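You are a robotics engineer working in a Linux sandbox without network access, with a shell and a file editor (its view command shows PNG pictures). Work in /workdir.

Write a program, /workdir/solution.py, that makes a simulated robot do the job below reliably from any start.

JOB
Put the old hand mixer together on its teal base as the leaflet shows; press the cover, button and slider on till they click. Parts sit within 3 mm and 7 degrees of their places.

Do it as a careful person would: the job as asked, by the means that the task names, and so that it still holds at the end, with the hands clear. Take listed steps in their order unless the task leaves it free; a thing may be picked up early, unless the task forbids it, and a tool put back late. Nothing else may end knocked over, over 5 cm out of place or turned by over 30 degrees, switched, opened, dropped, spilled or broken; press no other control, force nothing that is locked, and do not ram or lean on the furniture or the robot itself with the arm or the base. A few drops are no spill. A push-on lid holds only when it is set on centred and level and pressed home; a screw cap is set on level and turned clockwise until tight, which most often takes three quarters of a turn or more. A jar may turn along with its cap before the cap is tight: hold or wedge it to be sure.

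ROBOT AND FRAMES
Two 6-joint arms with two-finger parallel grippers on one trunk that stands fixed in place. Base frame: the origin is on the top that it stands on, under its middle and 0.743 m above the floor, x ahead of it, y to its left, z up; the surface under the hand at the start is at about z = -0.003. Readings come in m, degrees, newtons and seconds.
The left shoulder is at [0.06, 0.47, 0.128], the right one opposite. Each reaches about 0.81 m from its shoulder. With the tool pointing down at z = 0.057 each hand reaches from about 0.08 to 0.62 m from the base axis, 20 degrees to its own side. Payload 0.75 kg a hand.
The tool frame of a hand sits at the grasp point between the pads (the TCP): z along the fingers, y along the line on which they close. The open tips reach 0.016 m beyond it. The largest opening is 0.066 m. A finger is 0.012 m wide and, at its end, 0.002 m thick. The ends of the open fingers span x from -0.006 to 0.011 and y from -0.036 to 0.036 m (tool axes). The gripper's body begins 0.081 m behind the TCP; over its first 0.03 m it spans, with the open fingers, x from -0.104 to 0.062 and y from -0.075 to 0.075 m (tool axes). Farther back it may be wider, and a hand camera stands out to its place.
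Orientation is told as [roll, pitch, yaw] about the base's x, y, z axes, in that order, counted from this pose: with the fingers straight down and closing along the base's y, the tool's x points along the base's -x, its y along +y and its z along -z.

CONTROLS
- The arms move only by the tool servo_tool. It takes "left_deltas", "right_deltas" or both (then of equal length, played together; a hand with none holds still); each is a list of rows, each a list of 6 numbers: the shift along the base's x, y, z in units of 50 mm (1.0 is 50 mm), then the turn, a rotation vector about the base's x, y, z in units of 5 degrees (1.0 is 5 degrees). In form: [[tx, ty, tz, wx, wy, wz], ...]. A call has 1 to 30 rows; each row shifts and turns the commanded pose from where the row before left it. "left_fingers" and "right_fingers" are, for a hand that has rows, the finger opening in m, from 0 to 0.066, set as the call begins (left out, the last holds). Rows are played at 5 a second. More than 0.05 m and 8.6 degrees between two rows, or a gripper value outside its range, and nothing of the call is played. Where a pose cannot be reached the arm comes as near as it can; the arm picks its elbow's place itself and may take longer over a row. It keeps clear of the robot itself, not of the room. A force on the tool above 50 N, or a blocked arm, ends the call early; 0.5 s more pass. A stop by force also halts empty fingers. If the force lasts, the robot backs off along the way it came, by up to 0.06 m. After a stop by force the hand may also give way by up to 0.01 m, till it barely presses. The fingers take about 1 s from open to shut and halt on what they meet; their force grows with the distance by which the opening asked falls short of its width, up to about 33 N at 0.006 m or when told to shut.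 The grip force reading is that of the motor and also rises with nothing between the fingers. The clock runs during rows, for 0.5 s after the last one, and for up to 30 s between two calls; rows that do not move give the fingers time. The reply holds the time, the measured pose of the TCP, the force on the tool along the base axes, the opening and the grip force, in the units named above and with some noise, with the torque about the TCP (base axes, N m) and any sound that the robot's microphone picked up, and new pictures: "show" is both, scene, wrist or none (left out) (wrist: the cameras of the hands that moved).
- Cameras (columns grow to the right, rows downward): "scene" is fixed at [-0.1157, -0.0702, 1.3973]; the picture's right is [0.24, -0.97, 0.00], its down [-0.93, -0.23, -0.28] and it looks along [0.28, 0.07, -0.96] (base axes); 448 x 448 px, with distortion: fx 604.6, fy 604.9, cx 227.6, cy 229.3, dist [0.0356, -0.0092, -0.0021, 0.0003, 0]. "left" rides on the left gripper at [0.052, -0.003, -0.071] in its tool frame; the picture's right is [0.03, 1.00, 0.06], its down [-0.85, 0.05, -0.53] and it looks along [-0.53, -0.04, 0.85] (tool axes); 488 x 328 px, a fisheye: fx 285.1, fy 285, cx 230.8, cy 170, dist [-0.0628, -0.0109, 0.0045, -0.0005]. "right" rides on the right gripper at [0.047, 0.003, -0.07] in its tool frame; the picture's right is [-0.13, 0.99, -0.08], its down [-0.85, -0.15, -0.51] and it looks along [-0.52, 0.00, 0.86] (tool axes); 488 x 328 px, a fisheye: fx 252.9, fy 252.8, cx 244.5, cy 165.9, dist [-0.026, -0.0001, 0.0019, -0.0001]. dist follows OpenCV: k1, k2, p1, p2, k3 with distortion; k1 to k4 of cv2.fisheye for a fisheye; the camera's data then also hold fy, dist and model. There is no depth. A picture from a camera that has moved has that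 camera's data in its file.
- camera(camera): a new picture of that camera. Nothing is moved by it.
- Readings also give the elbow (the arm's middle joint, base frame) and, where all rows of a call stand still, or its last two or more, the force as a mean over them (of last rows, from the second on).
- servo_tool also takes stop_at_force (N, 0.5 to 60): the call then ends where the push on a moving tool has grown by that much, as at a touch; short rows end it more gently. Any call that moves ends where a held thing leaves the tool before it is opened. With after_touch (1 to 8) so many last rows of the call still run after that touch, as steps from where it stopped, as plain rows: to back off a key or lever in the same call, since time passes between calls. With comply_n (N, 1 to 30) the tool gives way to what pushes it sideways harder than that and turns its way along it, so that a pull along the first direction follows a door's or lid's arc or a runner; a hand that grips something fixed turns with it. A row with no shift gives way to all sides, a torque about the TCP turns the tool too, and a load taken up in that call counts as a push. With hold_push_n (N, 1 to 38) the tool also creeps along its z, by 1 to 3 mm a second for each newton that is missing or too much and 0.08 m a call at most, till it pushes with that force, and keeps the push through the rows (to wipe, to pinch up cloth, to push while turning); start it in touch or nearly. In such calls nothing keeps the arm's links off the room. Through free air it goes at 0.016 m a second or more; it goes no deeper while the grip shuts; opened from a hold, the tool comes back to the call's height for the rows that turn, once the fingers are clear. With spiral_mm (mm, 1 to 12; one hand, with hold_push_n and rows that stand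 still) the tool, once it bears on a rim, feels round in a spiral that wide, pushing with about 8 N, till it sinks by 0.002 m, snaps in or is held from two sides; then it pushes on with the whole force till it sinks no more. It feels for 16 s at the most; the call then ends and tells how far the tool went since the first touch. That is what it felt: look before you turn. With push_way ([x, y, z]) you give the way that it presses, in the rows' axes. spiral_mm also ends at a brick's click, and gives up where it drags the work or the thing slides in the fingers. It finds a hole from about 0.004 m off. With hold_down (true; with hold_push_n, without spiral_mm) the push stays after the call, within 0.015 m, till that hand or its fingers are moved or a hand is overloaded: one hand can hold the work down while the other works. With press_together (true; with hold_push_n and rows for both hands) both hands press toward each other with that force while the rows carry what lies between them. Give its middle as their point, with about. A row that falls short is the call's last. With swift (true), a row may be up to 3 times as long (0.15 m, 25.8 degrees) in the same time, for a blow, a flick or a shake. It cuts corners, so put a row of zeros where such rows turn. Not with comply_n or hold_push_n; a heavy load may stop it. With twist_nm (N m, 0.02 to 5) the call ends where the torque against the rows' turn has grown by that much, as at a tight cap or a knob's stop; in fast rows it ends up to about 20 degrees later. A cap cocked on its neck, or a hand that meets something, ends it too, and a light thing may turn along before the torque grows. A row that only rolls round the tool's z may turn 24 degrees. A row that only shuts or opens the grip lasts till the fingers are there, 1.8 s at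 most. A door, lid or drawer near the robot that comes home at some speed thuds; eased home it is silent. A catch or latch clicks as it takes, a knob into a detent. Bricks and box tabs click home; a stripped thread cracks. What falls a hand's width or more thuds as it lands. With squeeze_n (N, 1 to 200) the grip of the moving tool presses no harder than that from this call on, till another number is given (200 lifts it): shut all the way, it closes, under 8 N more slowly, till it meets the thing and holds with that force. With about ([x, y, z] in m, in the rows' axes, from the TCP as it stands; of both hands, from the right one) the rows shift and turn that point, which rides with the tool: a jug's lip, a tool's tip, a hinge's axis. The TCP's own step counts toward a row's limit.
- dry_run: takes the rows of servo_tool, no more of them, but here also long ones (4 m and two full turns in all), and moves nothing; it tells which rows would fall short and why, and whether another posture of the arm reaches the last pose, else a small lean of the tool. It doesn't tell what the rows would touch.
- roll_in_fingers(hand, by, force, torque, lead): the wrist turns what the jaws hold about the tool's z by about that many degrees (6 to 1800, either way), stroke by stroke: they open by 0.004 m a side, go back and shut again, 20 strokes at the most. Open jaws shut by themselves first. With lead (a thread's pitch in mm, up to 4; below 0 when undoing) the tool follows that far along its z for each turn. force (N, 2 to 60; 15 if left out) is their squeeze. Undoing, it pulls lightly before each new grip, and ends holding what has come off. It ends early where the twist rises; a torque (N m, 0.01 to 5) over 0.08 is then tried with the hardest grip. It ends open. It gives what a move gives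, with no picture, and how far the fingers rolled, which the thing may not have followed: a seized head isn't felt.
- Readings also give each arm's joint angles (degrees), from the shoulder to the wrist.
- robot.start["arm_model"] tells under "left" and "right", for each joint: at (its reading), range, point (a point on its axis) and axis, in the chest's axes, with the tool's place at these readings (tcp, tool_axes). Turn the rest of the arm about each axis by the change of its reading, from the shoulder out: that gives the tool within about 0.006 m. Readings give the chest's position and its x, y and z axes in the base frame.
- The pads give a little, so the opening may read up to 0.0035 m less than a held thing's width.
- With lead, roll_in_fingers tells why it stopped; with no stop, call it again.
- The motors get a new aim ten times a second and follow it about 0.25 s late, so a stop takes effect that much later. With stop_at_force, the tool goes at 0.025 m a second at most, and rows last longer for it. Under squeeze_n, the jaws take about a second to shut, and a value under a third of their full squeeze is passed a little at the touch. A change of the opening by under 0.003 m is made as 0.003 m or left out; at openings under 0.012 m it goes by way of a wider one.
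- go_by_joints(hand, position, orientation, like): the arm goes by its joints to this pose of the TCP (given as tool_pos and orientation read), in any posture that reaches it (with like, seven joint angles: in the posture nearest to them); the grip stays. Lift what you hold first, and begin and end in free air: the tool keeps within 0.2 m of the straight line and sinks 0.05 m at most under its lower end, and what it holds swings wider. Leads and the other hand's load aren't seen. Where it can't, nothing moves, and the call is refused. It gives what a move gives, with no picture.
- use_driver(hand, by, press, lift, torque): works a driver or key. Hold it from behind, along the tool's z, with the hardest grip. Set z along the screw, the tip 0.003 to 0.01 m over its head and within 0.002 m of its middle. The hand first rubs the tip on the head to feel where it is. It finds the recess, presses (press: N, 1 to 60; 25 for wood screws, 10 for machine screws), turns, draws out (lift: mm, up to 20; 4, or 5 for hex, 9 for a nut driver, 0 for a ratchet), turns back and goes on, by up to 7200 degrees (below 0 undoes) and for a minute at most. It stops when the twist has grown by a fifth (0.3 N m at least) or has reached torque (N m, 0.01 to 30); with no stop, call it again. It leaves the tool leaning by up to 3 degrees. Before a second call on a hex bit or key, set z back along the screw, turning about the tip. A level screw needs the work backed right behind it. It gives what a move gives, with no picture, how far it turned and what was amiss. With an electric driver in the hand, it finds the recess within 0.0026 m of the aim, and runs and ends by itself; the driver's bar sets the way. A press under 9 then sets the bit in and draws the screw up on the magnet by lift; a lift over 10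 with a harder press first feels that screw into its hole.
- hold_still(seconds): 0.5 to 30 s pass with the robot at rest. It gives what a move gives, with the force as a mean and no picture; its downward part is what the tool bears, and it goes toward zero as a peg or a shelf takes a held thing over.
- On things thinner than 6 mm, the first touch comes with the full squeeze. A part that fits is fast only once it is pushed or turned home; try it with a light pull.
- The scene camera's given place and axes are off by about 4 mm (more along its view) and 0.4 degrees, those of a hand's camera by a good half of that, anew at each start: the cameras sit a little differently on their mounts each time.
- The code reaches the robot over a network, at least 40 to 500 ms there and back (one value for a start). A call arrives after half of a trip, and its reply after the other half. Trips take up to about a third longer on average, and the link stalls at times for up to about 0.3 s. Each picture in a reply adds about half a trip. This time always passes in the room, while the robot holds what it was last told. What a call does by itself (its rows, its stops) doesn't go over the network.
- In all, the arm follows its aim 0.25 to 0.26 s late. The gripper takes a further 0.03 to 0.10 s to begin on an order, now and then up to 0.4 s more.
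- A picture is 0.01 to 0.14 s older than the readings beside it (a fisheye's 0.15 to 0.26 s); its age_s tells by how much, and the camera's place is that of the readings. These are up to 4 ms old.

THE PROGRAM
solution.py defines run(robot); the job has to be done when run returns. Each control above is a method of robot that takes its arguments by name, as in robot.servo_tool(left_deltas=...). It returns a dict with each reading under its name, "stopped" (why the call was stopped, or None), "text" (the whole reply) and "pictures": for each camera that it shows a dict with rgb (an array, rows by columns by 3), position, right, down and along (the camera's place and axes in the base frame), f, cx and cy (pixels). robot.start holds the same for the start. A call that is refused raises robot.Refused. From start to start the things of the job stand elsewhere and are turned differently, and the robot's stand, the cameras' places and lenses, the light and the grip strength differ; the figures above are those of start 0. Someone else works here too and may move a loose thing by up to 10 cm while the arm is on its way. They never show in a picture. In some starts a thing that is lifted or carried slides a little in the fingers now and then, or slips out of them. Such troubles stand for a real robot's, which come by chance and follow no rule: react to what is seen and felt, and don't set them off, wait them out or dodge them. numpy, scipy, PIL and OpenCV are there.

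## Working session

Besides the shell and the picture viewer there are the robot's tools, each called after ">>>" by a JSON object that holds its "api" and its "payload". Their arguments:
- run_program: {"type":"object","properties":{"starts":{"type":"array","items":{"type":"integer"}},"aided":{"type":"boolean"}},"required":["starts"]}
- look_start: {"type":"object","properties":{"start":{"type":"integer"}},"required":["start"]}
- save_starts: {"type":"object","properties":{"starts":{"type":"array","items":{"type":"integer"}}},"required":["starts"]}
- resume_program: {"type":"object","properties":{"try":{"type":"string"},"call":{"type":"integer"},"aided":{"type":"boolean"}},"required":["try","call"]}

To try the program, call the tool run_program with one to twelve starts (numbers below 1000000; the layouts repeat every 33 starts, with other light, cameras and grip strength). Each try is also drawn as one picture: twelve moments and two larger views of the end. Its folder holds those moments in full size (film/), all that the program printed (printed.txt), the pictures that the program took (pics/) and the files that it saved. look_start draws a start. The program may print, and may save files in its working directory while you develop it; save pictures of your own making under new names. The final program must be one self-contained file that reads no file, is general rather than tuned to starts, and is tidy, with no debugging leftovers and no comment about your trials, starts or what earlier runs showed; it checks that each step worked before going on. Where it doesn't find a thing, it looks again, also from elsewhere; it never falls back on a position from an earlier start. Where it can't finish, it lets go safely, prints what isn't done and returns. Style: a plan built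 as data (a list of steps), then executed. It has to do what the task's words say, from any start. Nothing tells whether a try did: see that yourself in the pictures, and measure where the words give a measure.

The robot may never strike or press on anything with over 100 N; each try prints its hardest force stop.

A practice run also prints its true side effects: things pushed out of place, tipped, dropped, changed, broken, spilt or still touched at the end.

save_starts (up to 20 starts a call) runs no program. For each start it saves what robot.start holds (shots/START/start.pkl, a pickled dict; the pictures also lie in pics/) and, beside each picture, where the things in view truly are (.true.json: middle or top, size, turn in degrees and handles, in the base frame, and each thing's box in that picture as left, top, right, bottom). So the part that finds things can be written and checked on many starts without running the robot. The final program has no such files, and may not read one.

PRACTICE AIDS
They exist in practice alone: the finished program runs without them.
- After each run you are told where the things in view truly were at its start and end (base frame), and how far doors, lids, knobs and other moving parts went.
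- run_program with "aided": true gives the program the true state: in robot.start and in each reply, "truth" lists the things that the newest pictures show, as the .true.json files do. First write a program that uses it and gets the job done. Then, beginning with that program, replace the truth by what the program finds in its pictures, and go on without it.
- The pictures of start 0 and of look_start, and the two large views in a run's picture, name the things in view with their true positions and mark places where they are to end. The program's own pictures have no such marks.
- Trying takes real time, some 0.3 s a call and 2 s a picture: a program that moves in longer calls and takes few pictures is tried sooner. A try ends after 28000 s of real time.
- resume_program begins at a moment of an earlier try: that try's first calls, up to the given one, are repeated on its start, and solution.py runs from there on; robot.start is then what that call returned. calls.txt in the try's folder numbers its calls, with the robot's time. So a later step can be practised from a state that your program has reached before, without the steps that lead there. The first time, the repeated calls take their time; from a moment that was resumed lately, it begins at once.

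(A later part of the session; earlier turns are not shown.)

```bash
cd /workdir && cat src/d_parts.py src/f_belief.py src/g_world.py
```

```text
from c_view import *

# ---------------------------------------------------------------- the mixer's parts and the robot's links

def base_shape():
    skins = [casing([(None, 0), (3, 0), (0, 3), (0, 25.6), (4, 25.9), (4, 31), (6, 31), (6, 4), (None, 4)],
                    [SHELL] * 5 + [RIM, TRAY, TRAY]),
             lathe([(11.3, 4), (11.3, 18), (9, 18), (9, 4)], [TRAY, RIM, TRAY], -26, -21),
             prism([(12.8, 11.8, 4), (12.8, 11.8, 21.9), (10.6, 9.6, 21.9), (10.6, 9.6, 4)], [TRAY, RIM, TRAY], -26, 21)]
    for side in (1, -1):
        skins.append(lathe([(8.6, 4), (8.6, 18), (5.4, 18), (4.7, 17), (4.7, 4), (0, 4.1)],
                           [TRAY, BRASS, BRASS, HOLE, HOLE], -60, side * 17.5))
        skins.append(box(19.8, 1.1, 4, 15.9, [TRAY, TRAY, RIM], 22, side * 23.7))
        skins += [box(1.1, 4, 4, 15.9, [TRAY, TRAY, RIM], x, side * 20.8) for x in (3.3, 40.7)]
    return Shape(*skins)


def motor_shape():
    axle = shift(z=18) @ ry(90)
    front = [(0, -94), (2.7, -94), (2.7, -68.5), (2, -68.5), (2, -28), (10, -28), (15, -23.5), (15, -17)]
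    back = [(15, 17), (15, 23.5), (10, 28), (2, 28), (2, 33.3), (16.8, 33.3), (16.8, 41), (0, 41)]
    return Shape(box(17, 22, 0, 36, [STACK_TOP, STACK, STACK_TOP]), moved(axle, lathe(front, [SHAFT] * 4 + [COIL] * 3, corners=14)),
                 moved(axle, lathe(back, [COIL] * 3 + [FAN] * 4, corners=14)))


def bridge_shape():
    skins = [lathe([(3.5, 7.6), (3.5, 31.2), (2.7, 32), (0, 32)], POST, corners=16)]
    for side in (1, -1):
        outer = [oblong(11, 13.5, z, 0, 0, side * 13.5, 6) for z in (0, 7.6)]
        inner = [oblong(5, 5, z, 5, 0, side * 17.5, 6) for z in (0, 7.6)]
        skins.append((np.array([inner[0], *outer, inner[1], inner[0]]), [PLATE, PLATE_SIDE, PLATE, HOLE]))
    return Shape(*skins)


def cover_shape():
    turns = np.linspace(0, 90, 5)
    fillet = [(10.8 - 10.8 * np.cos(turn), 41.2 + 10.8 * np.sin(turn)) for turn in np.radians(turns)]
    stations = [shift(-3.2, 0, 52), *(shift(19.7, 0, 69.2) @ ry(turns) @ shift(-22.9)),
                *(shift(47, 0, 69.2) @ ry(90 + turns) @ shift(-22.9)), shift(69.9, 0, 52) @ ry(180)]
    return Shape(casing([(None, 49), (10, 49), (2.5, 42), (2.5, 0), (0, 0), *fillet, (None, 52)],
                        [LINING] * 3 + [BRIM] + [HOOD] * 6),
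                 (apply(np.array(stations), circle(9.4, 0, corners=12)), HANDLE),
                 lathe([(0, 48.9), (5.3, 48.9), (5.3, 52.1), (0, 52.1)], HOLE, -60, corners=16),
                 box(6.6, 5.1, 48.9, 52.1, HOLE, -26, 21))


def finger_shape(side):
    """An open triangular frame: pairs of points (x, z) on its outer and on its inner border."""
    ribs = [(9.5, 16.2, 2.9, -1), (12.7, -1, 2.9, -1), (15.7, -17, 5.9, -17), (19.4, -36.5, 10.6, -42.1),
            (27.2, -42.1, 19.4, -51.5), (28, -51, 19.7, -53.1), (24.8, -55.9, 18.5, -54.5), (19.4, -58.1, 17.5, -54.5),
            (19.4, -81, 17.5, -54.5), (-18.8, -81, -18, -54.5), (-18.8, -57.8, -18, -54.5), (-22.4, -56.8, -18, -54.5),
            (-27.4, -52.5, -14.7, -46), (-19.7, -33, -9.6, -33), (-13.4, -17, -3.4, -17), (-7.1, -1, 2.9, -1),
            (-0.3, 16.2, 2.9, -1)]
    corners = np.reshape(ribs + ribs[:1], (-1, 2, 2))[:, [0, 1, 1, 0]]
    x, z = corners[..., 0], corners[..., 1]
    y = np.where([1, 1, 0, 0], np.interp(z, [-57, 16.2], [8.1, -0.3]),
                 np.interp(z, [-55, -45, -33, -17, -1, 16.2], [26, 23.7, 21.6, 17.1, 9.1, 1.4]))
    return Shape((np.stack([x, side * y, z], -1)[:, ::side], ROBOT))


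FINGERS = {side: finger_shape(side) for side in (1, -1)}
LINKS = [
    Shape(block((-215, 102), (-102, 102), (-128, -118)), block((-195, 0), (-45, 45), (-118, -75)),
          lathe([(0, -118), (95, -118), (95, -110), (60, -110), (60, -48), (0, -48)], ROBOT, corners=8)),
    Shape(block((-22, 22), (-56, 56), (-48, 16))),
    Shape(block((-15, 15), (-55, 55), (-12, 50)), block((-10, 10), (-20, 20), (50, 280)),
          block((-12, 74), (-50, 50), (279, 321))),
    Shape(block((-12, 50), (-55, 55), (-14, 14)), block((50, 155), (-20, 20), (-10, 10)),
          block((150, 200), (-22, 22), (-17, 38))),
    Shape(block((0, 115), (-29, 29), (-20, 20))),
    Shape(block((-14, 36), (-29, 29), (-15, 22)), block((30, 70), (-19, 19), (-14, 38))),
    Shape(block((-34, 14), (-16, 16), (-130, -98)), block((-24, 28), (-75, 75), (-101, -81)),
          block((-62, -14), (-15, 15), (-134, -112)),
          moved(shift(-84, 0, -117) @ ry(25), block((-21, 21), (-21, 21), (-13, 11))))]
CAMERA = Shape(block((-9, 9), (-6, 6), (-13, -1)))
MAST = Shape(lathe([(0, -10), (55, -10), (55, 45), (35, 45), (35, 500), (0, 500)], ROBOT, corners=12))

# A hold: where the pads lie on a part (mm), its width there, the bearings along which they may close, how much less
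# it is liked than others, how far the tips reach past it, and whether it will do for fitting the part.
Hold = namedtuple("Hold", "at width bearings cost depth fits", defaults=((0,), 0.0, 4.0, True))
# rests: directions in a part that may point up where it lies; it may be put down in the first `steady` of them.
# turns: the turns about z that leave it alike.
Kind = namedtuple("Kind", "shape rests steady holds turns", defaults=([UP], 1, [], (0,)))
ROUND = tuple(range(0, 360, 15))
SIDES = [UP, (1, 0, 0), -UP, (0, 1, 0), (-1, 0, 0), (0, -1, 0)]
ALONG, ACROSS = (0, 180), (90, 270)

KINDS = {
    "board": Kind(Shape(box(390, 155, -18, 0, [ROOM, ROOM, PINE]))),
    "leaflet": Kind(Shape(moved(shift(y=-95) @ rx(-28), box(210, 1.5, 0, 298, CARD)), box(210, 96, 0, 2, ROOM))),
    "base": Kind(base_shape(), [UP], 1,
                 [Hold((x, y, 22), 5.5, ACROSS, abs(x) / 30, 7) for x in (-5, 20, 50) for y in (-37, 37)]),
    "capacitor": Kind(Shape(lathe([(0, 0), (7.8, 0), (7.8, 35.2), (6.1, 36), (0, 36)], [CAN] * 3 + [CAN_TOP])),
                      SIDES[:3], 2, [Hold((0, 0, 28), 16), Hold((0, 0, 9), 16, cost=0.5)], ROUND),
    "switch": Kind(Shape(prism([(0, 0, 0), (10, 9, 0), (10, 9, 43.8), (2.8, 2, 43.8), (2.8, 2, 88), (0, 0, 88)],
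                               [BLOCK, BLOCK, BLOCK_TOP, LEVER, LEVER]), box(7.2, 0.15, 23.4, 33.6, CONTACTS, 0, -9)),
                   SIDES, 2, [Hold((0, 0, z), width, bearings, cost) for z, cost in ((36, 0), (14, 0.5))
                              for width, bearings in ((20, ALONG), (18, ACROSS))]),
    "gear": Kind(Shape(lathe([(0, 0), (3.2, 0), (4, 0.8), (4, 15), (13.2, 15), (13.2, 23), (7, 23), (7, 31), (4.1, 31),
                              (4.1, 41.2), (3.3, 42), (0, 42)],
                             [SPINDLE] * 3 + [WHEEL] * 3 + [HUB] * 2 + [PIN] * 3, corners=16)),
                 [(0.9, 0, -0.44), UP, -UP, (0.85, 0, 0.53), (1, 0, 0)], 1,
                 [Hold((0, 0, 29), 14), Hold((0, 0, 37), 8.2, cost=0.6), Hold((0, 0, 19), 26.5, cost=0.3, depth=5),
                  Hold((0, 0, 6), 8, cost=0.6)], ROUND),
    "motor": Kind(motor_shape(), [UP, (0, 1, 0), (0, -1, 0), -UP], 3,
                  [Hold((0, 0, 25), 44, ACROSS), Hold((0, 0, 18), 44, ACROSS, 0.5, 0)]),
    "bridge": Kind(bridge_shape(), [UP, (1, 0, 0), (0.95, 0, -0.3), (0, 1, 0)], 2,
                   [Hold((0, 0, 5.5), 54, (90,), depth=3), Hold((0, 0, 5.5), 22, depth=3),
                    Hold((0, 0, 20), 7, range(0, 180, 30), 1.0)], ALONG),
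    "spring": Kind(Shape(lathe([(5, 0), (6.5, 0), (6.5, 14), (5, 14), (5, 0)], [WIRE] * 3 + [BORE], corners=16)),
                   SIDES[:2], 2, [Hold((0, 0, 7.5), 13)], ROUND),
    "plunger": Kind(Shape(lathe([(0, 11), (4.3, 11), (4.3, 0), (9, 0), (9, 14), (4, 14), (4, 37.2), (3.2, 38), (0, 38)],
                                [HOLE, HOLE, CUP, CUP, CUP_TOP] + [STEM] * 3, corners=16)),
                    SIDES[:2], 2, [Hold((0, 0, 8), 17.5), Hold((0, 0, 30), 8, cost=0.8)], ROUND),
    "cover": Kind(cover_shape(), [rx(tilt)[2, :3] for tilt in (0, 121, -121, 95, -95, 140, -140, 162, -162)], 3,
                  [*(Hold((x, 0, 92), 19, ACROSS, (x - 21) / 20, 9) for x in (21, 34)),
                   *(Hold((x, 0, 67), 19, ALONG, 0.5 + abs(x) / 15, 8, False) for x in (-3.2, 69.9)),
                   *(Hold((x, y, 8), 2.5, ACROSS, 1.5 + abs(x) / 30, 8, False) for x in (-40, 0, 40) for y in (-38.7, 38.7)),
                   *(Hold((x, 0, 8), 2.5, ALONG, 4, 8, False) for x in (-88.7, 88.7))]),
    "button": Kind(Shape(lathe([(0, 10), (4.5, 10), (4.5, 0), (10, 0), (10, 13.5), (8.7, 15.1), (0, 15.1)],
                               [HOLE] * 2 + [KNOB] * 3 + [KNOB_TOP])), SIDES[:3], 3, [Hold((0, 0, 8), 20)], ROUND),
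    "slider": Kind(Shape(prism([(0, 0, 10), (3.6, 2.6, 10), (3.6, 2.6, 0), (11, 7.2, 0), (11, 7.2, 13.5), (0, 0, 13.5)],
                               [HOLE] * 2 + [SLIDE] * 2 + [SLIDE_TOP])),
                   SIDES[:4], 4, [Hold((0, 0, 7.5), 15, (90,)), Hold((0, 0, 7.5), 22)], ALONG),
}
from d_parts import *

# ---------------------------------------------------------------- what is known, and how well

def doubt(millimetres, degrees):
    return np.r_[np.broadcast_to(millimetres, 3) * MM, np.broadcast_to(degrees, 3)]


def adjoint(frame):
    """Turns a small motion given in a frame into the same motion given in the outer frame."""
    out = np.zeros((6, 6))
    out[:3, :3] = out[3:, 3:] = frame[:3, :3]
    out[:3, 3:] = np.radians(np.cross(frame[:3, 3], frame[:3, :3].T).T)
    return out


class Belief:
    """A Kalman filter over all that is estimated from pictures."""

    def __init__(self, size=144):
        self.spread = np.zeros((size, size))
        self.unknowns = []

    def correct(self, rows, misses):
        """Takes in readings of unit noise which say that rows @ (change of the estimates) = misses."""
        shared = self.spread @ rows.T
        gain = shared @ inv(rows @ shared + np.eye(len(rows)))
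        self.spread -= (gain @ shared.T + shared @ gain.T) / 2
        step = gain @ misses
        for unknown in self.unknowns:
            unknown.move(step[unknown.slots])


class Unknown:
    """Some numbers in the belief."""

    def __init__(self, belief, value, doubts):
        self.belief, self.value = belief, value
        self.slots = sum(len(unknown.slots) for unknown in belief.unknowns) + np.arange(len(doubts))
        belief.unknowns.append(self)
        self.loosen(np.diag(doubts))

    def loosen(self, doubts, keep=1.0):
        spread = self.belief.spread
        spread[self.slots] *= keep
        spread[:, self.slots] *= keep
        spread[np.ix_(self.slots, self.slots)] += doubts @ doubts.T

    def move(self, step):
        self.value = self.value + step


class Placed(Unknown):
    """A pose in the belief, relative to whatever carries it."""

    def __init__(self, belief, carrier, frame, doubts):
        super().__init__(belief, frame, doubts)
        self.carrier = carrier

    def move(self, step):
        self.value = self.value @ nudged(np.eye(4), step)

    def pose(self):
        return self.carrier.pose() @ self.value if self.carrier else self.value

    def sway(self):
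        """How it moves in the base frame with each number of the belief."""
        rows = self.carrier.sway() if self.carrier else np.zeros((6, len(self.belief.spread)))
        rows[:, self.slots] += adjoint(self.pose())
        return rows

    def put(self, frame, doubts, keep=0.0):
        """Sets the pose; the doubts are along the base's axes."""
        self.value = inv(self.carrier.pose()) @ frame if self.carrier else frame
        self.loosen(adjoint(pose(axes=frame[:3, :3].T)) * doubts, keep)

    def unsettle(self, doubts):
        self.put(self.pose(), doubts, keep=1.0)

    def pass_to(self, carrier):
        frame, rows = self.pose(), self.sway()
        if carrier:
            rows -= carrier.sway()
        change = np.eye(len(self.belief.spread))
        change[self.slots] = adjoint(inv(frame)) @ rows
        self.belief.spread = change @ self.belief.spread @ change.T
        self.carrier = carrier
        self.put(frame, doubt(0, 0), keep=1.0)


class Thing(Placed):
    """A thing of the job. The board and the parts share one scale, which differs from day to day."""

    def __init__(self, belief, kind, scale):
        super().__init__(belief, None, np.eye(4), doubt(0, 0))
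        self.kind, self.scale = kind, scale
        self.shape, self.rests, self.steady, self.holds, self.turns = KINDS[kind]
        self.found = self.fitted = False
        self.misses = 0

    def size(self):
        return float(self.scale.value[0])

    def sized(self, frame=None):
        return (self.pose() if frame is None else frame) * ([self.size()] * 3 + [1])

    def middle(self):
        return apply(self.sized(), self.shape.middle)


# ---------------------------------------------------------------- the arms

UPPER_ARM, FOREARM, HAND = (0.06, 0.3), 0.3, 0.1997
LOWEST, HIGHEST = np.array([-150, -50, 24, -168, 14, -170]), np.array([150, 66, 152, 168, 122, 170])
TIP = shift(4.6 * MM, 0, 16 * MM)


def chain(joints):
    """The frames of an arm's links in the frame of its shoulder; the last one is the tool's."""
    q = np.moveaxis(joints, -1, 0)
    steps = (rz(0 * q[0]), rz(q[0]), ry(q[1]), shift(UPPER_ARM[0], 0, UPPER_ARM[1]) @ ry(q[2] - 90),
             shift(FOREARM - 0.1) @ rx(q[3]), shift(0.1) @ ry(q[4]), rx(q[5]) @ shift(HAND) @ ry(90))
    return np.array(list(itertools.accumulate(steps, np.matmul)))


def joints_for(tools):
    """The joint angles, elbow up, for tool poses in the frame of the shoulder."""
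    def corner(a, b, opposite):
        return np.degrees(np.arccos(np.clip((a * a + b * b - opposite ** 2) / (2 * a * b), -1, 1)))

    wrist = tools[..., :3, 3] - HAND * tools[..., :3, 2]
    far, upper, crook = length(wrist), np.hypot(*UPPER_ARM), bearing(*UPPER_ARM[::-1])
    waist = bearing(wrist[..., 0], wrist[..., 1])
    shoulder = bearing(wrist[..., 2], length(wrist[..., :2])) - corner(upper, far, FOREARM) - crook
    elbow = 180 - corner(upper, FOREARM, far) + crook
    rest = np.moveaxis(ry(90 - shoulder - elbow) @ rz(-waist) @ tools @ ry(-90), (-2, -1), (0, 1))
    return np.stack([waist, shoulder, elbow, bearing(-rest[2, 0], rest[1, 0]),
                     bearing(rest[0, 0], np.hypot(rest[1, 0], rest[2, 0])), bearing(rest[0, 2], rest[0, 1])], -1)


def joint_twists(links):
    axes = np.array([link[:3, axis] for link, axis in zip(links[1:], (2, 1, 1, 0, 1, 2))])
    return np.c_[np.radians(np.cross(links[1:, :3, 3], axes)), axes].T


def camera_pose(picture):
    axes = np.transpose([picture["right"], picture["down"], picture["along"]])
    return pose(picture["position"], Rotation.from_matrix(axes).as_matrix())


class Arm:
    """An arm as it truly stands: the motors' readings, corrected by what the pictures have shown."""
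    PLAY = np.array([0.05, 0.05, 0.06, 0.1, 0.1, 0.15])

    def __init__(self, belief, hand, start):
        self.hand, self.side = hand, SIDE[hand]
        self.signs = np.array([-self.side, 1, 1, -self.side, 1, -self.side])
        self.shoulder = shift(0.06, 0.47 * self.side, 0.128)
        self.stand = Placed(belief, None, self.shoulder, doubt((4, 4, 2), (0.35, 0.35, 0)))
        self.offsets = Unknown(belief, np.zeros(6), [0.8, 0.5, 0.6, 2, 2, 2.5])
        self.play = Unknown(belief, np.zeros(6), self.PLAY)
        self.read(start)
        self.seen_at = self.joints
        mount = inv(self.nominal(self.joints)) @ camera_pose(start["pictures"][hand])
        self.camera = Placed(belief, self, mount, doubt(2.3, 0.2))
        self.lens = Lens(start["pictures"][hand])

    def read(self, reply):
        """Takes the joint angles from a reply, refined by its finer reading of the tool's place."""
        joints = np.delete(reply[f"{self.hand}_joint angles"], 2) * self.signs
        links = self.shoulder @ chain(joints)
        rows = (adjoint(pose(-links[-1, :3, 3])) @ joint_twists(links))[:3] / MM
        miss = (reply[f"{self.hand}_tool_pos"] - links[-1, :3, 3]) / MM
        self.joints = joints + np.linalg.solve(rows.T @ rows + 3 * np.eye(6), rows.T @ miss)
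        self.opening = reply[f"{self.hand}_opening"]

    def refresh_play(self):
        """The play in the joints falls anew as the arm moves."""
        keep = np.exp(-length(self.joints - self.seen_at) / 25)
        self.play.value = self.play.value * keep
        self.play.loosen(np.diag(self.PLAY) * np.sqrt(1 - keep ** 2), keep)
        self.seen_at = self.joints

    def nominal(self, joints):
        return self.shoulder @ chain(joints)[-1]

    def links(self, joints=None):
        return self.stand.value @ chain((self.joints if joints is None else joints) + self.offsets.value + self.play.value)

    def pose(self, joints=None):
        return self.links(joints)[-1]

    def sway(self):
        rows = self.stand.sway()
        rows[:, self.offsets.slots] = rows[:, self.play.slots] = joint_twists(self.links())
        return rows

    def solve(self, tools):
        return joints_for(inv(self.stand.value) @ tools) - self.offsets.value - self.play.value

    def leeway(self, joints):
        """How far (degrees) a posture is from the joints' limits and from swinging the elbow out over the table's side."""
        elbow = apply(rz(joints[..., 0]) @ ry(joints[..., 1]), (UPPER_ARM[0], 0, UPPER_ARM[1]))
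        return np.minimum(np.minimum(joints - LOWEST, HIGHEST - joints).min(-1), 300 * (0.085 - self.side * elbow[..., 1]))

    def bodies(self, joints=None, opening=None):
        """Its shapes with their frames: the two fingers, the camera, then the links from the stand out."""
        links = self.links(joints)
        opening = self.opening if opening is None else opening
        return [*((FINGERS[side], links[-1] @ shift(y=side * opening / 2)) for side in (1, -1)),
                (CAMERA, links[-1] @ self.camera.value), *zip(LINKS, links)]
from f_belief import *

# ---------------------------------------------------------------- the work place

PARTS = ("base", "cover", "motor", "switch", "bridge", "gear", "gear", "capacitor", "plunger", "button", "slider", "spring")
POT = Shape(lathe([(0, 0), (90, 0), (90, 260), (0, 260)], ROOM, corners=12))


class World:
    """The arms and the things, as far as they are known."""

    def __init__(self, start):
        self.belief = Belief()
        self.arms = {hand: Arm(self.belief, hand, start) for hand in HANDS}
        self.scale = Unknown(self.belief, np.array([0.97]), [0.03])
        self.board = Thing(self.belief, "board", self.scale)
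        self.leaflet = Thing(self.belief, "leaflet", Unknown(self.belief, np.ones(1), [0.0]))
        self.parts = [Thing(self.belief, kind, self.scale) for kind in PARTS]
        self.base = self.parts[0]

    def mate(self, arm):
        return self.arms[OTHER[arm.hand]]

    def held_by(self, arm):
        return next((part for part in self.parts if part.carrier is arm), None)

    def table(self):
        return self.board.value[2, 3] - 18 * MM * self.board.size()

    def above_ground(self, points):
        """How far points are from the board and the table."""
        local = abs(apply(inv(self.board.sized()), points) - self.board.shape.middle) - np.ptp(self.board.shape.points, axis=0) / 2
        board = (length(np.maximum(local, 0)) + np.minimum(local.max(-1), 0)) * self.board.size()
        return np.minimum(board, points[..., 2] - self.table())

    def scenery(self):
        """The leaflet, and the pots that stand in the corners to either side of it."""
        x, y = self.leaflet.value[:2, 3]
        return [(self.leaflet.shape, self.leaflet.value), *((POT, shift(x + 0.02, y + side * 0.52, self.table())) for side in (1, -1))]

    def bodies(self, postures={}):
        """All shapes with their frames; postures: other joints and openings than the arms have now."""
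        return [*((thing.shape, thing.sized()) for thing in (self.board, self.leaflet, *self.parts) if thing.found),
                *(body for arm in self.arms.values() for body in arm.bodies(*postures.get(arm, ())))]
```

```bash
cd /workdir && cat src/h_space.py src/i_motion.py src/j_choice.py
```

```text
from g_world import *

# ---------------------------------------------------------------- free space

OPEN = 0.066
ROOMY = 0.03


def hand_cloud(arm, opening):
    """Points on a hand in its tool frame, and the room that each must keep; the fingertips may go closest."""
    points = [apply(arm.camera.value, CAMERA.cloud(8 * MM)), LINKS[-1].cloud(14 * MM)]
    for side, finger in FINGERS.items():
        fine, coarse = finger.cloud(3 * MM), finger.cloud(7 * MM)
        points.append(np.r_[fine[fine[:, 2] > 0], coarse[coarse[:, 2] <= 0]] + (0, side * opening / 2, 0))
    points = np.concatenate(points)
    return points, 1.2 * MM + 0.055 * (TIP[2, 3] - points[:, 2])


class Space:
    """All that an arm has to keep clear of."""
    margin = 0.012

    def __init__(self, world, arm, opening=None, without=(), load=None, other=True, extra=()):
        """load: a thing and its pose in the tool frame (else what the hand holds); other: whether the other arm counts."""
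        self.world, self.arm = world, arm
        self.hand, self.room = hand_cloud(arm, arm.opening if opening is None else opening)
        held = world.held_by(arm)
        thing, frame = load or (held, held and held.value)
        if thing and thing not in without:
            points = apply(thing.sized(frame), thing.shape.cloud(thing.shape.radius / 8))
            self.hand, self.room = np.r_[self.hand, points], np.r_[self.room, np.full(len(points), 2 * MM)]
        mate = world.mate(arm)
        things = [each for each in world.parts if each.found and each not in (thing, *without) and each.carrier is not arm
                  and (other or each.carrier is not mate)]
        placed = [(MAST, np.eye(4)), (LINKS[0], arm.stand.value), (LINKS[0], mate.stand.value), *world.scenery()]
        clouds = [apply(each.sized(), each.shape.cloud(2.5 * MM)) for each in things]
        if other:
            placed += mate.bodies()[4:-1]
            clouds.append(apply(mate.pose(), hand_cloud(mate, mate.opening)[0]))
        clouds += [apply(frame, shape.cloud(14 * MM)) for shape, frame in placed]
        self.tree = cKDTree(np.concatenate([*clouds, *extra]), balanced_tree=False)

    def distances(self, points, far=ROOMY):
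        return np.minimum(self.world.above_ground(points), self.tree.query(points, eps=0.15, distance_upper_bound=far + 0.01)[0])

    def hand_gap(self, tools, far=ROOMY):
        return np.minimum((self.distances(apply(tools, self.hand), far) - self.room).min(-1), far)

    def gap(self, joints, far=ROOMY):
        """The room that is left round the arm in these postures, up to `far`."""
        links = self.arm.links(joints)
        points = np.concatenate([apply(links[number], LINKS[number].cloud(25 * MM)) for number in (3, 4, 5)], -2)
        turret = apply(inv(self.arm.stand.value) @ links[-1], self.hand[::4])
        turret[..., 2] = np.maximum(turret[..., 2] - 0.04, 0)
        return np.min([self.hand_gap(links[-1], far), self.distances(points, far + 0.01).min(-1) - 0.016,
                       length(turret).min(-1) - 0.085], axis=0)

    def passable(self, start, end, gaps, margin):
        """Whether the joints can go straight from start to end; near a tight end less room is asked for."""
        travel = abs(end - start) @ [0.009, 0.009, 0.007, 0.004, 0.004, 0.002] / 1.5
        shares = np.linspace(0, 1, int(travel / (margin + 0.002)) + 3)[1:-1]
        needed = np.minimum(gaps[0] + 0.1 * travel * shares, gaps[1] + 0.1 * travel * (1 - shares))
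        needed = np.minimum(np.minimum(needed, 0.7 * needed) - 1.5 * MM, margin)
        return all((self.gap(start + shares[first::4, None] * (end - start), margin + MM) > needed[first::4]).all()
                   for first in (2, 0, 1, 3) if first < len(shares))

    def way_out(self, joints, dice):
        """Postures that lead from this one up and into the open."""
        way = []
        for stride in (0.02, 0.035, 0.05, 0.06):
            steps = stride * unit(np.r_[[UP], dice.normal(UP / 2, 1, (11, 3))])
            options = self.arm.solve(pose(steps) @ self.arm.pose(joints))
            merit = self.gap(options) + 0.1 * steps[:, 2] + 0.003 * np.minimum(self.arm.leeway(options), 2)
            joints = options[merit.argmax()]
            way.append(joints)
        return way

    def route(self, goal):
        """Postures that lead from where the arm is to the goal, or None."""
        arm, dice = self.arm, np.random.default_rng(1)
        nodes = ends = np.array([arm.joints, goal])
        gaps, verdicts = self.gap(ends), {}
        if self.passable(*ends, gaps, self.margin):
            return ends
        fresh = self.way_out(ends[0], dice) + self.way_out(ends[1], dice)
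        for margin, spread in ((self.margin, 0.5), (0.8 * self.margin, 1), (0.6 * self.margin, 1), (0.35 * self.margin, 1.5)):
            blends = np.r_[np.zeros((6, 6)), np.ones((6, 6)), dice.choice([0, 0.5, 1], (8, 6))]
            fresh = np.array([*fresh, *(ends[0] + blends * (ends[1] - ends[0]) + spread * dice.normal(
                [10 * arm.side, -22, 5, 0, 0, 0], [15, 10, 15, 10, 10, 10], blends.shape))])
            fresh = fresh[arm.leeway(fresh) > 0]
            room = self.gap(fresh, 0.02)
            nodes, gaps = np.r_[nodes, fresh[room > margin / 2]], np.r_[gaps, room[room > margin / 2]]
            costs = length((nodes[:, None] - nodes) * [1, 1, 0.8, 0.4, 0.4, 0.25]) + 3 + 8000 * np.maximum(0.018 - gaps, 0)
            fresh, verdicts = [], {edge: good for edge, good in verdicts.items() if good}
            while True:
                for edge, good in verdicts.items():
                    costs[edge] *= good
                before = dijkstra(costs, indices=0, return_predecessors=True)[1]
                if before[1] < 0:
                    break
                way = [1]
                while way[0]:
                    way.insert(0, before[way[0]])
                for edge in zip(way, way[1:]):
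                    if edge not in verdicts:
                        verdicts[edge] = self.passable(*nodes[list(edge)], gaps[list(edge)], margin)
                    if not verdicts[edge]:
                        break
                else:
                    return nodes[way]
        return None
from h_space import *

# ---------------------------------------------------------------- moving the arms

ROW = np.array([0.05] * 3 + [5.0] * 3)
DOWN = ry(180)
LEARNING = np.array([0.15, 0.2, 0.2, 0.03, 0.03, 0.15])


class Trouble(Exception):
    """A step did not go as it should."""


def sag(joints):
    """By how much (degrees) the soft joints give under the arm's own weight."""
    links = chain(joints * [0, 1, 1, 1, 1, 1])
    elbow, wrist, tool = (links[number][..., 0, 3] for number in (3, 5, 6))
    forearm = 1.8 * (wrist - elbow) + 0.5 * (tool - wrist)
    return np.stack([0 * elbow, forearm + 3.3 * elbow, forearm, *[0 * elbow] * 3], -1)


class Driver:
    """Plays paths on the robot. It leads each joint by what sag and friction will take from it."""

    def __init__(self, robot, world):
        self.robot, self.world = robot, world
        self.orders = {hand: arm.nominal(arm.joints - sag(arm.joints)) for hand, arm in world.arms.items()}
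        self.leads = {hand: np.outer([-1, 1], [0.3, 0.55, 0.4, 0, 0, 0.3]) for hand in HANDS}
        self.synced = set()
        self.reply = robot.start

    def call(self, name, **arguments):
        self.reply = getattr(self.robot, name)(**arguments)
        for arm in self.world.arms.values():
            arm.read(self.reply)
        return self.reply

    def sync(self, arm):
        """Gives the arm an absolute order, from which the following rows count."""
        joints = arm.joints - sag(arm.joints)
        order = arm.nominal(joints)
        with contextlib.suppress(self.robot.Refused):
            self.call("go_by_joints", hand=arm.hand, position=order[:3, 3].tolist(),
                      orientation=Rotation.from_matrix((order @ DOWN)[:3, :3]).as_euler("xyz", degrees=True).tolist(),
                      like=np.insert(joints * arm.signs, 2, 0).tolist())
            self.orders[arm.hand] = order
            self.synced.add(arm.hand)

    def play(self, arm, orders, fingers=None, **options):
        """Sends tool poses as rows; tells whether all of them were played."""
        if fingers is not None:
            options[f"{arm.hand}_fingers"] = float(np.clip(fingers, 0, OPEN))
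        for first in range(0, len(orders), 30):
            poses = np.r_[[self.orders[arm.hand]], orders[first:first + 30]]
            reply = self.call("servo_tool", **{f"{arm.hand}_deltas": (step_between(poses[:-1], poses[1:]) / ROW).tolist()}, **options)
            self.orders[arm.hand] = poses[-1]
            if reply["stopped"] or "out of reach" in reply["text"]:
                self.orders[arm.hand] = arm.nominal(arm.joints)
                self.synced.discard(arm.hand)
                return False
        return True

    def follow(self, arm, postures, speed=1.0, free=True, push=0.0, rest=0, **options):
        """Goes through the postures, easing in and out. push: degrees by which the joints are to press beyond them."""
        way = np.r_[[arm.joints], postures]
        dense = np.concatenate([np.linspace(a, b, 8, endpoint=False) for a, b in zip(way, way[1:])] + [way[-1:]])
        tools = arm.nominal(dense)
        steps = step_between(tools[:-1], tools[1:])
        effort = np.r_[0, np.cumsum(np.maximum(length(steps[:, :3]) / 0.04, length(steps[:, 3:]) / 6.5))] / speed
        count = int(effort[-1] + 2.5)
        pace = np.cumsum(np.minimum(np.minimum(np.arange(count) + 1.2, 0.8 * np.arange(count)[::-1] + 0.5), 2))
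        path = np.transpose([np.interp(pace / pace[-1] * effort[-1], effort, joint) for joint in dense.T])
        senses = np.array(list(itertools.accumulate(np.diff(np.r_[way[:1], path], axis=0) / 0.04,
                                                    lambda sense, step: np.clip(sense + step, -1, 1), initial=np.zeros(6))))[1:]
        shares = np.stack([1 - senses, 1 + senses], 1) / 2
        orders = arm.nominal(path - sag(path) + (shares * self.leads[arm.hand]).sum(1) + push)
        done = self.play(arm, np.r_[orders, orders[-1:].repeat(rest, 0)], **options)
        if done and free:
            self.leads[arm.hand] += LEARNING * (shares[-1] > 0.9) * np.clip(path[-1] - arm.joints, -0.4, 0.4)
        return done

    def travel(self, arm, goal, fingers=None, without=()):
        """Takes the arm to a posture by a free way."""
        if arm.hand not in self.synced:
            self.sync(arm)
        way = Space(self.world, arm, max(arm.opening, fingers or 0), without).route(goal)
        if way is None:
            raise Trouble(f"the {arm.hand} arm has no free way")
        if not self.follow(arm, way[1:], 0.7 if self.world.held_by(arm) else 1.0, rest=1, fingers=fingers):
            raise Trouble(f"the {arm.hand} arm was held up on its way")

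    def glide(self, arm, tool, speed=0.3, **options):
        """Takes the tool to a pose in a straight line."""
        start = arm.pose()
        step = step_between(start, tool)
        return self.follow(arm, arm.solve(np.array([nudged(start, step * share) for share in np.linspace(0.2, 1, 5)])), speed, **options)

    def settle(self, arm, tool, point=TIP[:3, 3], within=0.5 * MM):
        """Brings a point of the tool to rest close to where that pose has it; gives the distance left."""
        for _ in range(6):
            miss = apply(arm.pose(), point) - apply(tool, point)
            if length(miss * [1, 1, 0.6]) < within or not self.glide(arm, tool):
                break
        return length(apply(arm.pose(), point) - apply(tool, point))

    def grip(self, arm, opening, **options):
        self.play(arm, self.orders[arm.hand][None].repeat(2, 0), opening, **options)
from i_motion import *

# ---------------------------------------------------------------- choosing grasps and points of view

SPARE = 12 * MM
HAND_CORNERS = np.array([(58, 0, -72), (-100, -21, -98), (-100, 21, -98), *itertools.product((-24, 28), (-75, 75), (-81,))]) * MM
FINGER_EDGES = np.array([(TIP[0, 3] + across * (5 * MM + 0.27 * back), side, TIP[2, 3] - back)
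                         for across in (-1, 1) for side in (-1, 1) for back in (0, 0.007, 0.015, 0.025)])
UNCHECKED = 0.6
# A grasp: the tool's poses in the thing's frame, one for each turn that leaves the thing alike.
Grasp = namedtuple("Grasp", "frames width hold")
# A leg of a thing's way: the tool's poses at its two ends, and whether the other hand takes over there.
Leg = namedtuple("Leg", "arm grasp start end hands_over")


def cheapest(floors, extra, slack=0.15, most=150):
    """The index and the sum at which floors[index] + extra(index) is about least; extra is slow and never negative."""
    best, least = None, np.inf
    for count, index in enumerate(np.argsort(floors, kind="stable")):
        if floors[index] + slack >= least or count > (most if best is not None else 6 * most):
            break
        cost = floors[index] + extra(index)
        if cost < least:
            best, least = index, cost
    return best, least


def strain(arm, joints):
    """The cost of postures near the arm's limits."""
    leeway = arm.leeway(joints)
    return np.where(leeway > 1, 1.5 * np.exp(-np.maximum(leeway, 0) / 7), np.inf)


def crowding(gap):
    return np.where(gap > 0, 2.5 * np.exp(-np.maximum(gap, 0) / (2.5 * MM)), np.inf)


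def spread_for(width, spare=SPARE):
    return min(width + spare, OPEN)


def grasps_of(world, thing):
    """The ways to hold a thing in which only the pads touch it."""
    tree, grasps = cKDTree(thing.shape.cloud(1.5 * MM) * thing.size()), []
    for hold in thing.holds:
        width = hold.width * MM * thing.size()
        points = hand_cloud(world.arms["left"], spread_for(width, 5 * MM))[0]
        points = np.r_[points, points[points[:, 2] > 0] - 0.015 * UP]
        for way, pitch in itertools.product(hold.bearings, range(-180, 180, 10)):
            frame = (pose(np.multiply(hold.at, MM * thing.size())) @ rz(way - 90) @ DOWN @ ry(pitch)
                     @ shift(z=hold.depth * MM) @ inv(TIP))
            if tree.query(apply(frame, points), distance_upper_bound=MM)[0].min() > 0.9 * MM:
                grasps.append(Grasp(rz(thing.turns) @ frame, width, hold))
    return grasps


def resting_places(world, thing, count, dice):
    """Poses in which a thing could be put down on the board, with room round it."""
    spots = apply(world.board.sized(), dice.uniform(-1, 1, (20 * count, 3)) * (0.3, 0.14 - thing.shape.radius * 0.7, 0))
    room = Space(world, world.arms["left"], without=[thing], other=False).tree.query(spots)[0] - thing.shape.radius
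    merit = np.minimum(room, 0.06) - 0.3 * abs(spots[:, 0] - 0.27) + dice.uniform(0, 0.04, len(spots))
    best = np.argsort(-merit)[:count]
    frames = []
    for spot in spots[best[room[best] > 0]]:
        frame = rz(dice.uniform(0, 360)) @ pose(axes=swing(np.array(thing.rests[dice.integers(thing.steady)], float), UP))
        points = apply(thing.sized(frame), thing.shape.points)
        frames.append(pose(spot - [*(points.min(0) + points.max(0))[:2] / 2, points[:, 2].min()]) @ frame)
    return frames


class Itinerary:
    """Finds how to get a thing from where it is to one of its goals: in one grasp if that can be done, else with
    stops on the board or a change of hands. Places and grasps are the nodes of a graph; its edges are first priced
    roughly, and checked against the surroundings only when the best way runs along them."""

    def __init__(self, world, thing, grasps, goals, stops, dice):
        """goals: poses with their prices; stops: poses in which it may be put down between."""
        self.world, self.thing, self.grasps, self.dice = world, thing, grasps, dice
        self.arms = list(world.arms.values())
        self.places = np.array([thing.pose(), *(frame for frame, _ in goals), *stops])
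        self.prices = np.array([np.inf, *(price for _, price in goals), *[np.inf] * len(stops)])
        self.frames = np.array([grasp.frames for grasp in grasps])
        self.costs = np.array([[self.rough_cost(arm, place @ self.frames) for arm in self.arms] for place in self.places])
        self.costs += np.array([[1 + grasp.hold.cost / 2] for grasp in grasps])
        self.costs[1:1 + len(goals), :, [not grasp.hold.fits for grasp in grasps]] = np.inf
        self.costs[1 + len(goals):] += 1
        self.costs += UNCHECKED
        self.swaps = np.array([self.rough_swaps(grasp) for grasp in grasps]) + 3 * UNCHECKED
        self.spaces, self.checked, self.meetings = {}, set(), {}

    def space(self, arm, width, spare):
        if (arm, width, spare) not in self.spaces:
            self.spaces[arm, width, spare] = Space(self.world, arm, spread_for(width, spare), [self.thing], other=False)
        return self.spaces[arm, width, spare]

    def rough_cost(self, arm, tools):
        lean = angle(tools[..., :3, 2], -UP)
        costs, likely = np.full(lean.shape, np.inf), lean < 95
        likely[likely] = self.world.above_ground(apply(tools[likely], HAND_CORNERS)).min(-1) > 6 * MM
        costs[likely] = (lean[likely] / 45) ** 2 + strain(arm, arm.solve(tools[likely]))
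        return costs

    def rough_swaps(self, grasp):
        """What it costs at least to go from one grasp to each other one with the other hand."""
        others = inv(grasp.frames[0]) @ self.frames
        apart = angle(others[..., :3, 2], UP)
        edges = np.array([FINGER_EDGES * (1, other.width / 2, 1) for other in self.grasps])
        x, y, z = np.moveaxis(edges[:, None] @ others[..., :3, :3].swapaxes(-1, -2) + (others[..., None, :3, 3] - TIP[:3, 3]), -1, 0)
        beyond = abs(y) - grasp.width / 2
        gap = np.max([z, abs(x) - 5 * MM + 0.27 * z, -beyond, beyond - 2 * MM + 0.45 * z], axis=0).min(-1)
        return np.where((apart > 75) & (gap > 2 * MM), 2.5 + ((apart - 120) / 50) ** 2 + crowding(gap - 2 * MM) / 2, np.inf)

    def check_access(self, place, hand, number, turn):
        """Prices the coming, opening and lifting of one grasp at one place."""
        arm, tool = self.arms[hand], self.places[place] @ self.frames[number, turn]
        joints = arm.solve(np.array([tool, tool @ shift(z=-0.012), tool @ shift(z=-0.04), shift(z=0.04) @ tool]))
        space, strains = self.space(arm, self.grasps[number].width, 6 * MM if place else SPARE), strain(arm, joints)
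        gap = space.gap(joints[0], 0.01) if np.isfinite(strains.max()) else 0
        self.costs[place, hand, number, turn] += strains.max() - strains[0] - UNCHECKED + crowding(
            gap if gap <= 0 else min(gap, space.gap(joints[1:], 0.01).min()))
        self.checked.add((place, hand, number, turn))

    def check_swap(self, left, right):
        """Prices the change of hands between two grasps, and finds a pose in the air for it."""
        grasps, costs = (self.grasps[left], self.grasps[right]), self.swaps[left, right]
        (points, _), (others, room) = (hand_cloud(arm, grasp.width) for arm, grasp in zip(self.arms, grasps))
        tree = cKDTree(apply(grasps[0].frames[0], points), balanced_tree=False)
        turns = np.argsort(costs)[:3]
        gaps = tree.query(apply(grasps[1].frames[turns], others), distance_upper_bound=0.02)[0] - 1.6 * room
        costs[turns] += crowding(gaps.min(-1)) / 2 - 3 * UNCHECKED
        turn = turns[costs[turns].argmin()]
        cost, self.meetings[left, right] = costs[turn], (None, None)
        costs[:] = np.inf
        if np.isfinite(cost):
            frames = pose(self.dice.uniform((0.2, -0.13, 0.07), (0.42, 0.13, 0.2), (1500, 3)),
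                          Rotation.random(1500, random_state=self.dice).as_matrix()) @ pose(-grasps[0].frames[0, :3, 3])
            tools = frames @ grasps[0].frames[0], frames @ grasps[1].frames[turn]
            joints = [arm.solve(np.stack([tool, tool @ shift(z=-0.05)], 1)) for arm, tool in zip(self.arms, tools)]
            over_base = np.exp(-(length((tools[0][:, :3, 3] - self.world.base.middle())[:, :2]) / 0.09) ** 2)
            floors = sum(strain(*each).max(1) for each in zip(self.arms, joints)) / 2 + 4 * tools[0][:, 2, 3] + over_base
            spaces = [self.space(arm, grasp.width, SPARE) for arm, grasp in zip(self.arms, grasps)]
            load = self.thing.shape.cloud(self.thing.shape.radius / 8)
            best, extra = cheapest(floors, lambda number: 0 if spaces[0].distances(apply(frames[number], load)).min() > 0.02 and all(
                space.gap(each[number], 0.013).min() > 0.012 for space, each in zip(spaces, joints)) else np.inf, most=4)
            if best is not None:
                costs[turn], self.meetings[left, right] = cost + extra / 3, (tools[0][best], tools[1][best])

    def legs(self, limit=np.inf, checks=500):
        """The legs of the best way, or None."""
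        places, grasps = len(self.places), len(self.grasps)
        graph = np.zeros((places + 2 * grasps,) * 2)
        for _ in range(checks):
            graph[:places, places:] = self.costs.min(-1).reshape(places, -1)
            graph[places:-grasps, -grasps:] = self.swaps.min(-1)
            costs, before = dijkstra(csr_matrix(np.where(graph < np.inf, graph, 0)), False, 0, True)
            way = [(costs[:places] + self.prices).argmin()]
            self.cost = costs[way[0]] + self.prices[way[0]]
            if not self.cost < limit:
                return None
            while way[0]:
                way.insert(0, before[way[0]])
            legs = []
            for start, node, end in zip(way, way[1:], way[2:]):
                if node >= places:
                    hand, number = divmod(node - places, grasps)
                    legs.append(Leg(self.arms[hand], self.grasps[number], self.tool_at(start, hand, number),
                                    self.tool_at(end, hand, number), end >= places))
            if all(leg.start is not None and leg.end is not None for leg in legs):
                return legs
        return None

    def tool_at(self, node, hand, number):
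        """The tool's pose where a grasp meets a node of the graph; None if that edge had yet to be checked."""
        if node < len(self.places):
            turn = self.costs[node, hand, number].argmin()
            if (node, hand, number, turn) in self.checked:
                return self.places[node] @ self.frames[number, turn]
            return self.check_access(node, hand, number, turn)
        pair = (number, (node - len(self.places)) % len(self.grasps))[::1 - 2 * hand]
        return self.meetings[pair][hand] if pair in self.meetings else self.check_swap(*pair)


def viewpoint(world, arm, targets, watched, distances, lens_height=30, avoid=(), margin=0.012):
    """A free posture from which the arm's camera sees the target points well, or None.
    watched: the things on which the points lie; avoid: directions from which they have been seen already."""
    dice = np.random.default_rng(len(avoid))
    count, middle = 2500, targets.mean(0)
    far, rise = dice.uniform(*distances, count), dice.uniform(10, 85, count)
    aside = dice.uniform([-14, -4], [14, 20], (count, 2))
    cameras = (pose(middle) @ rz(dice.uniform(0, 360, count)) @ ry(90 + rise) @ shift(z=-far)
               @ rz(dice.uniform(0, 360, count)) @ ry(aside[:, 0]) @ rx(-aside[:, 1]))
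    joints = arm.solve(cameras @ inv(arm.camera.value))
    floors = (strain(arm, joints) + far / 0.04 + ((rise - lens_height) / 30) ** 2
              + length((joints - arm.joints) * [1, 1, 1, 0.5, 0.5, 0.3]) / 200)
    for direction in avoid:
        floors += 3 * np.exp(-(angle(cameras[:, :3, 3] - middle, direction) / 35) ** 2)
    space = Space(world, arm, OPEN)
    rough = apply(cameras @ inv(arm.camera.value), space.hand[::40])
    floors[(rough[..., 2].min(1) < world.table() + 0.02)] = np.inf

    def extra(number):
        gap = space.gap(joints[number]) if space.distances(rough[number], 0.005).min() > 0.012 else 0
        if gap < margin:
            return np.inf
        eye = inv(cameras[number])
        spots = apply(eye, targets)
        placed = world.bodies({arm: (joints[number], OPEN)})
        depth = Stage([(shape, eye @ frame) for shape, frame in placed]).cast(unit(spots))[0]
        return 8 * np.mean((depth < length(spots) - watched) | ~arm.lens.shows(spots, 12)) + 60 * (ROOMY - gap)

    best = cheapest(floors, extra, slack=0.8, most=120)[0]
    return None if best is None else joints[best]
```

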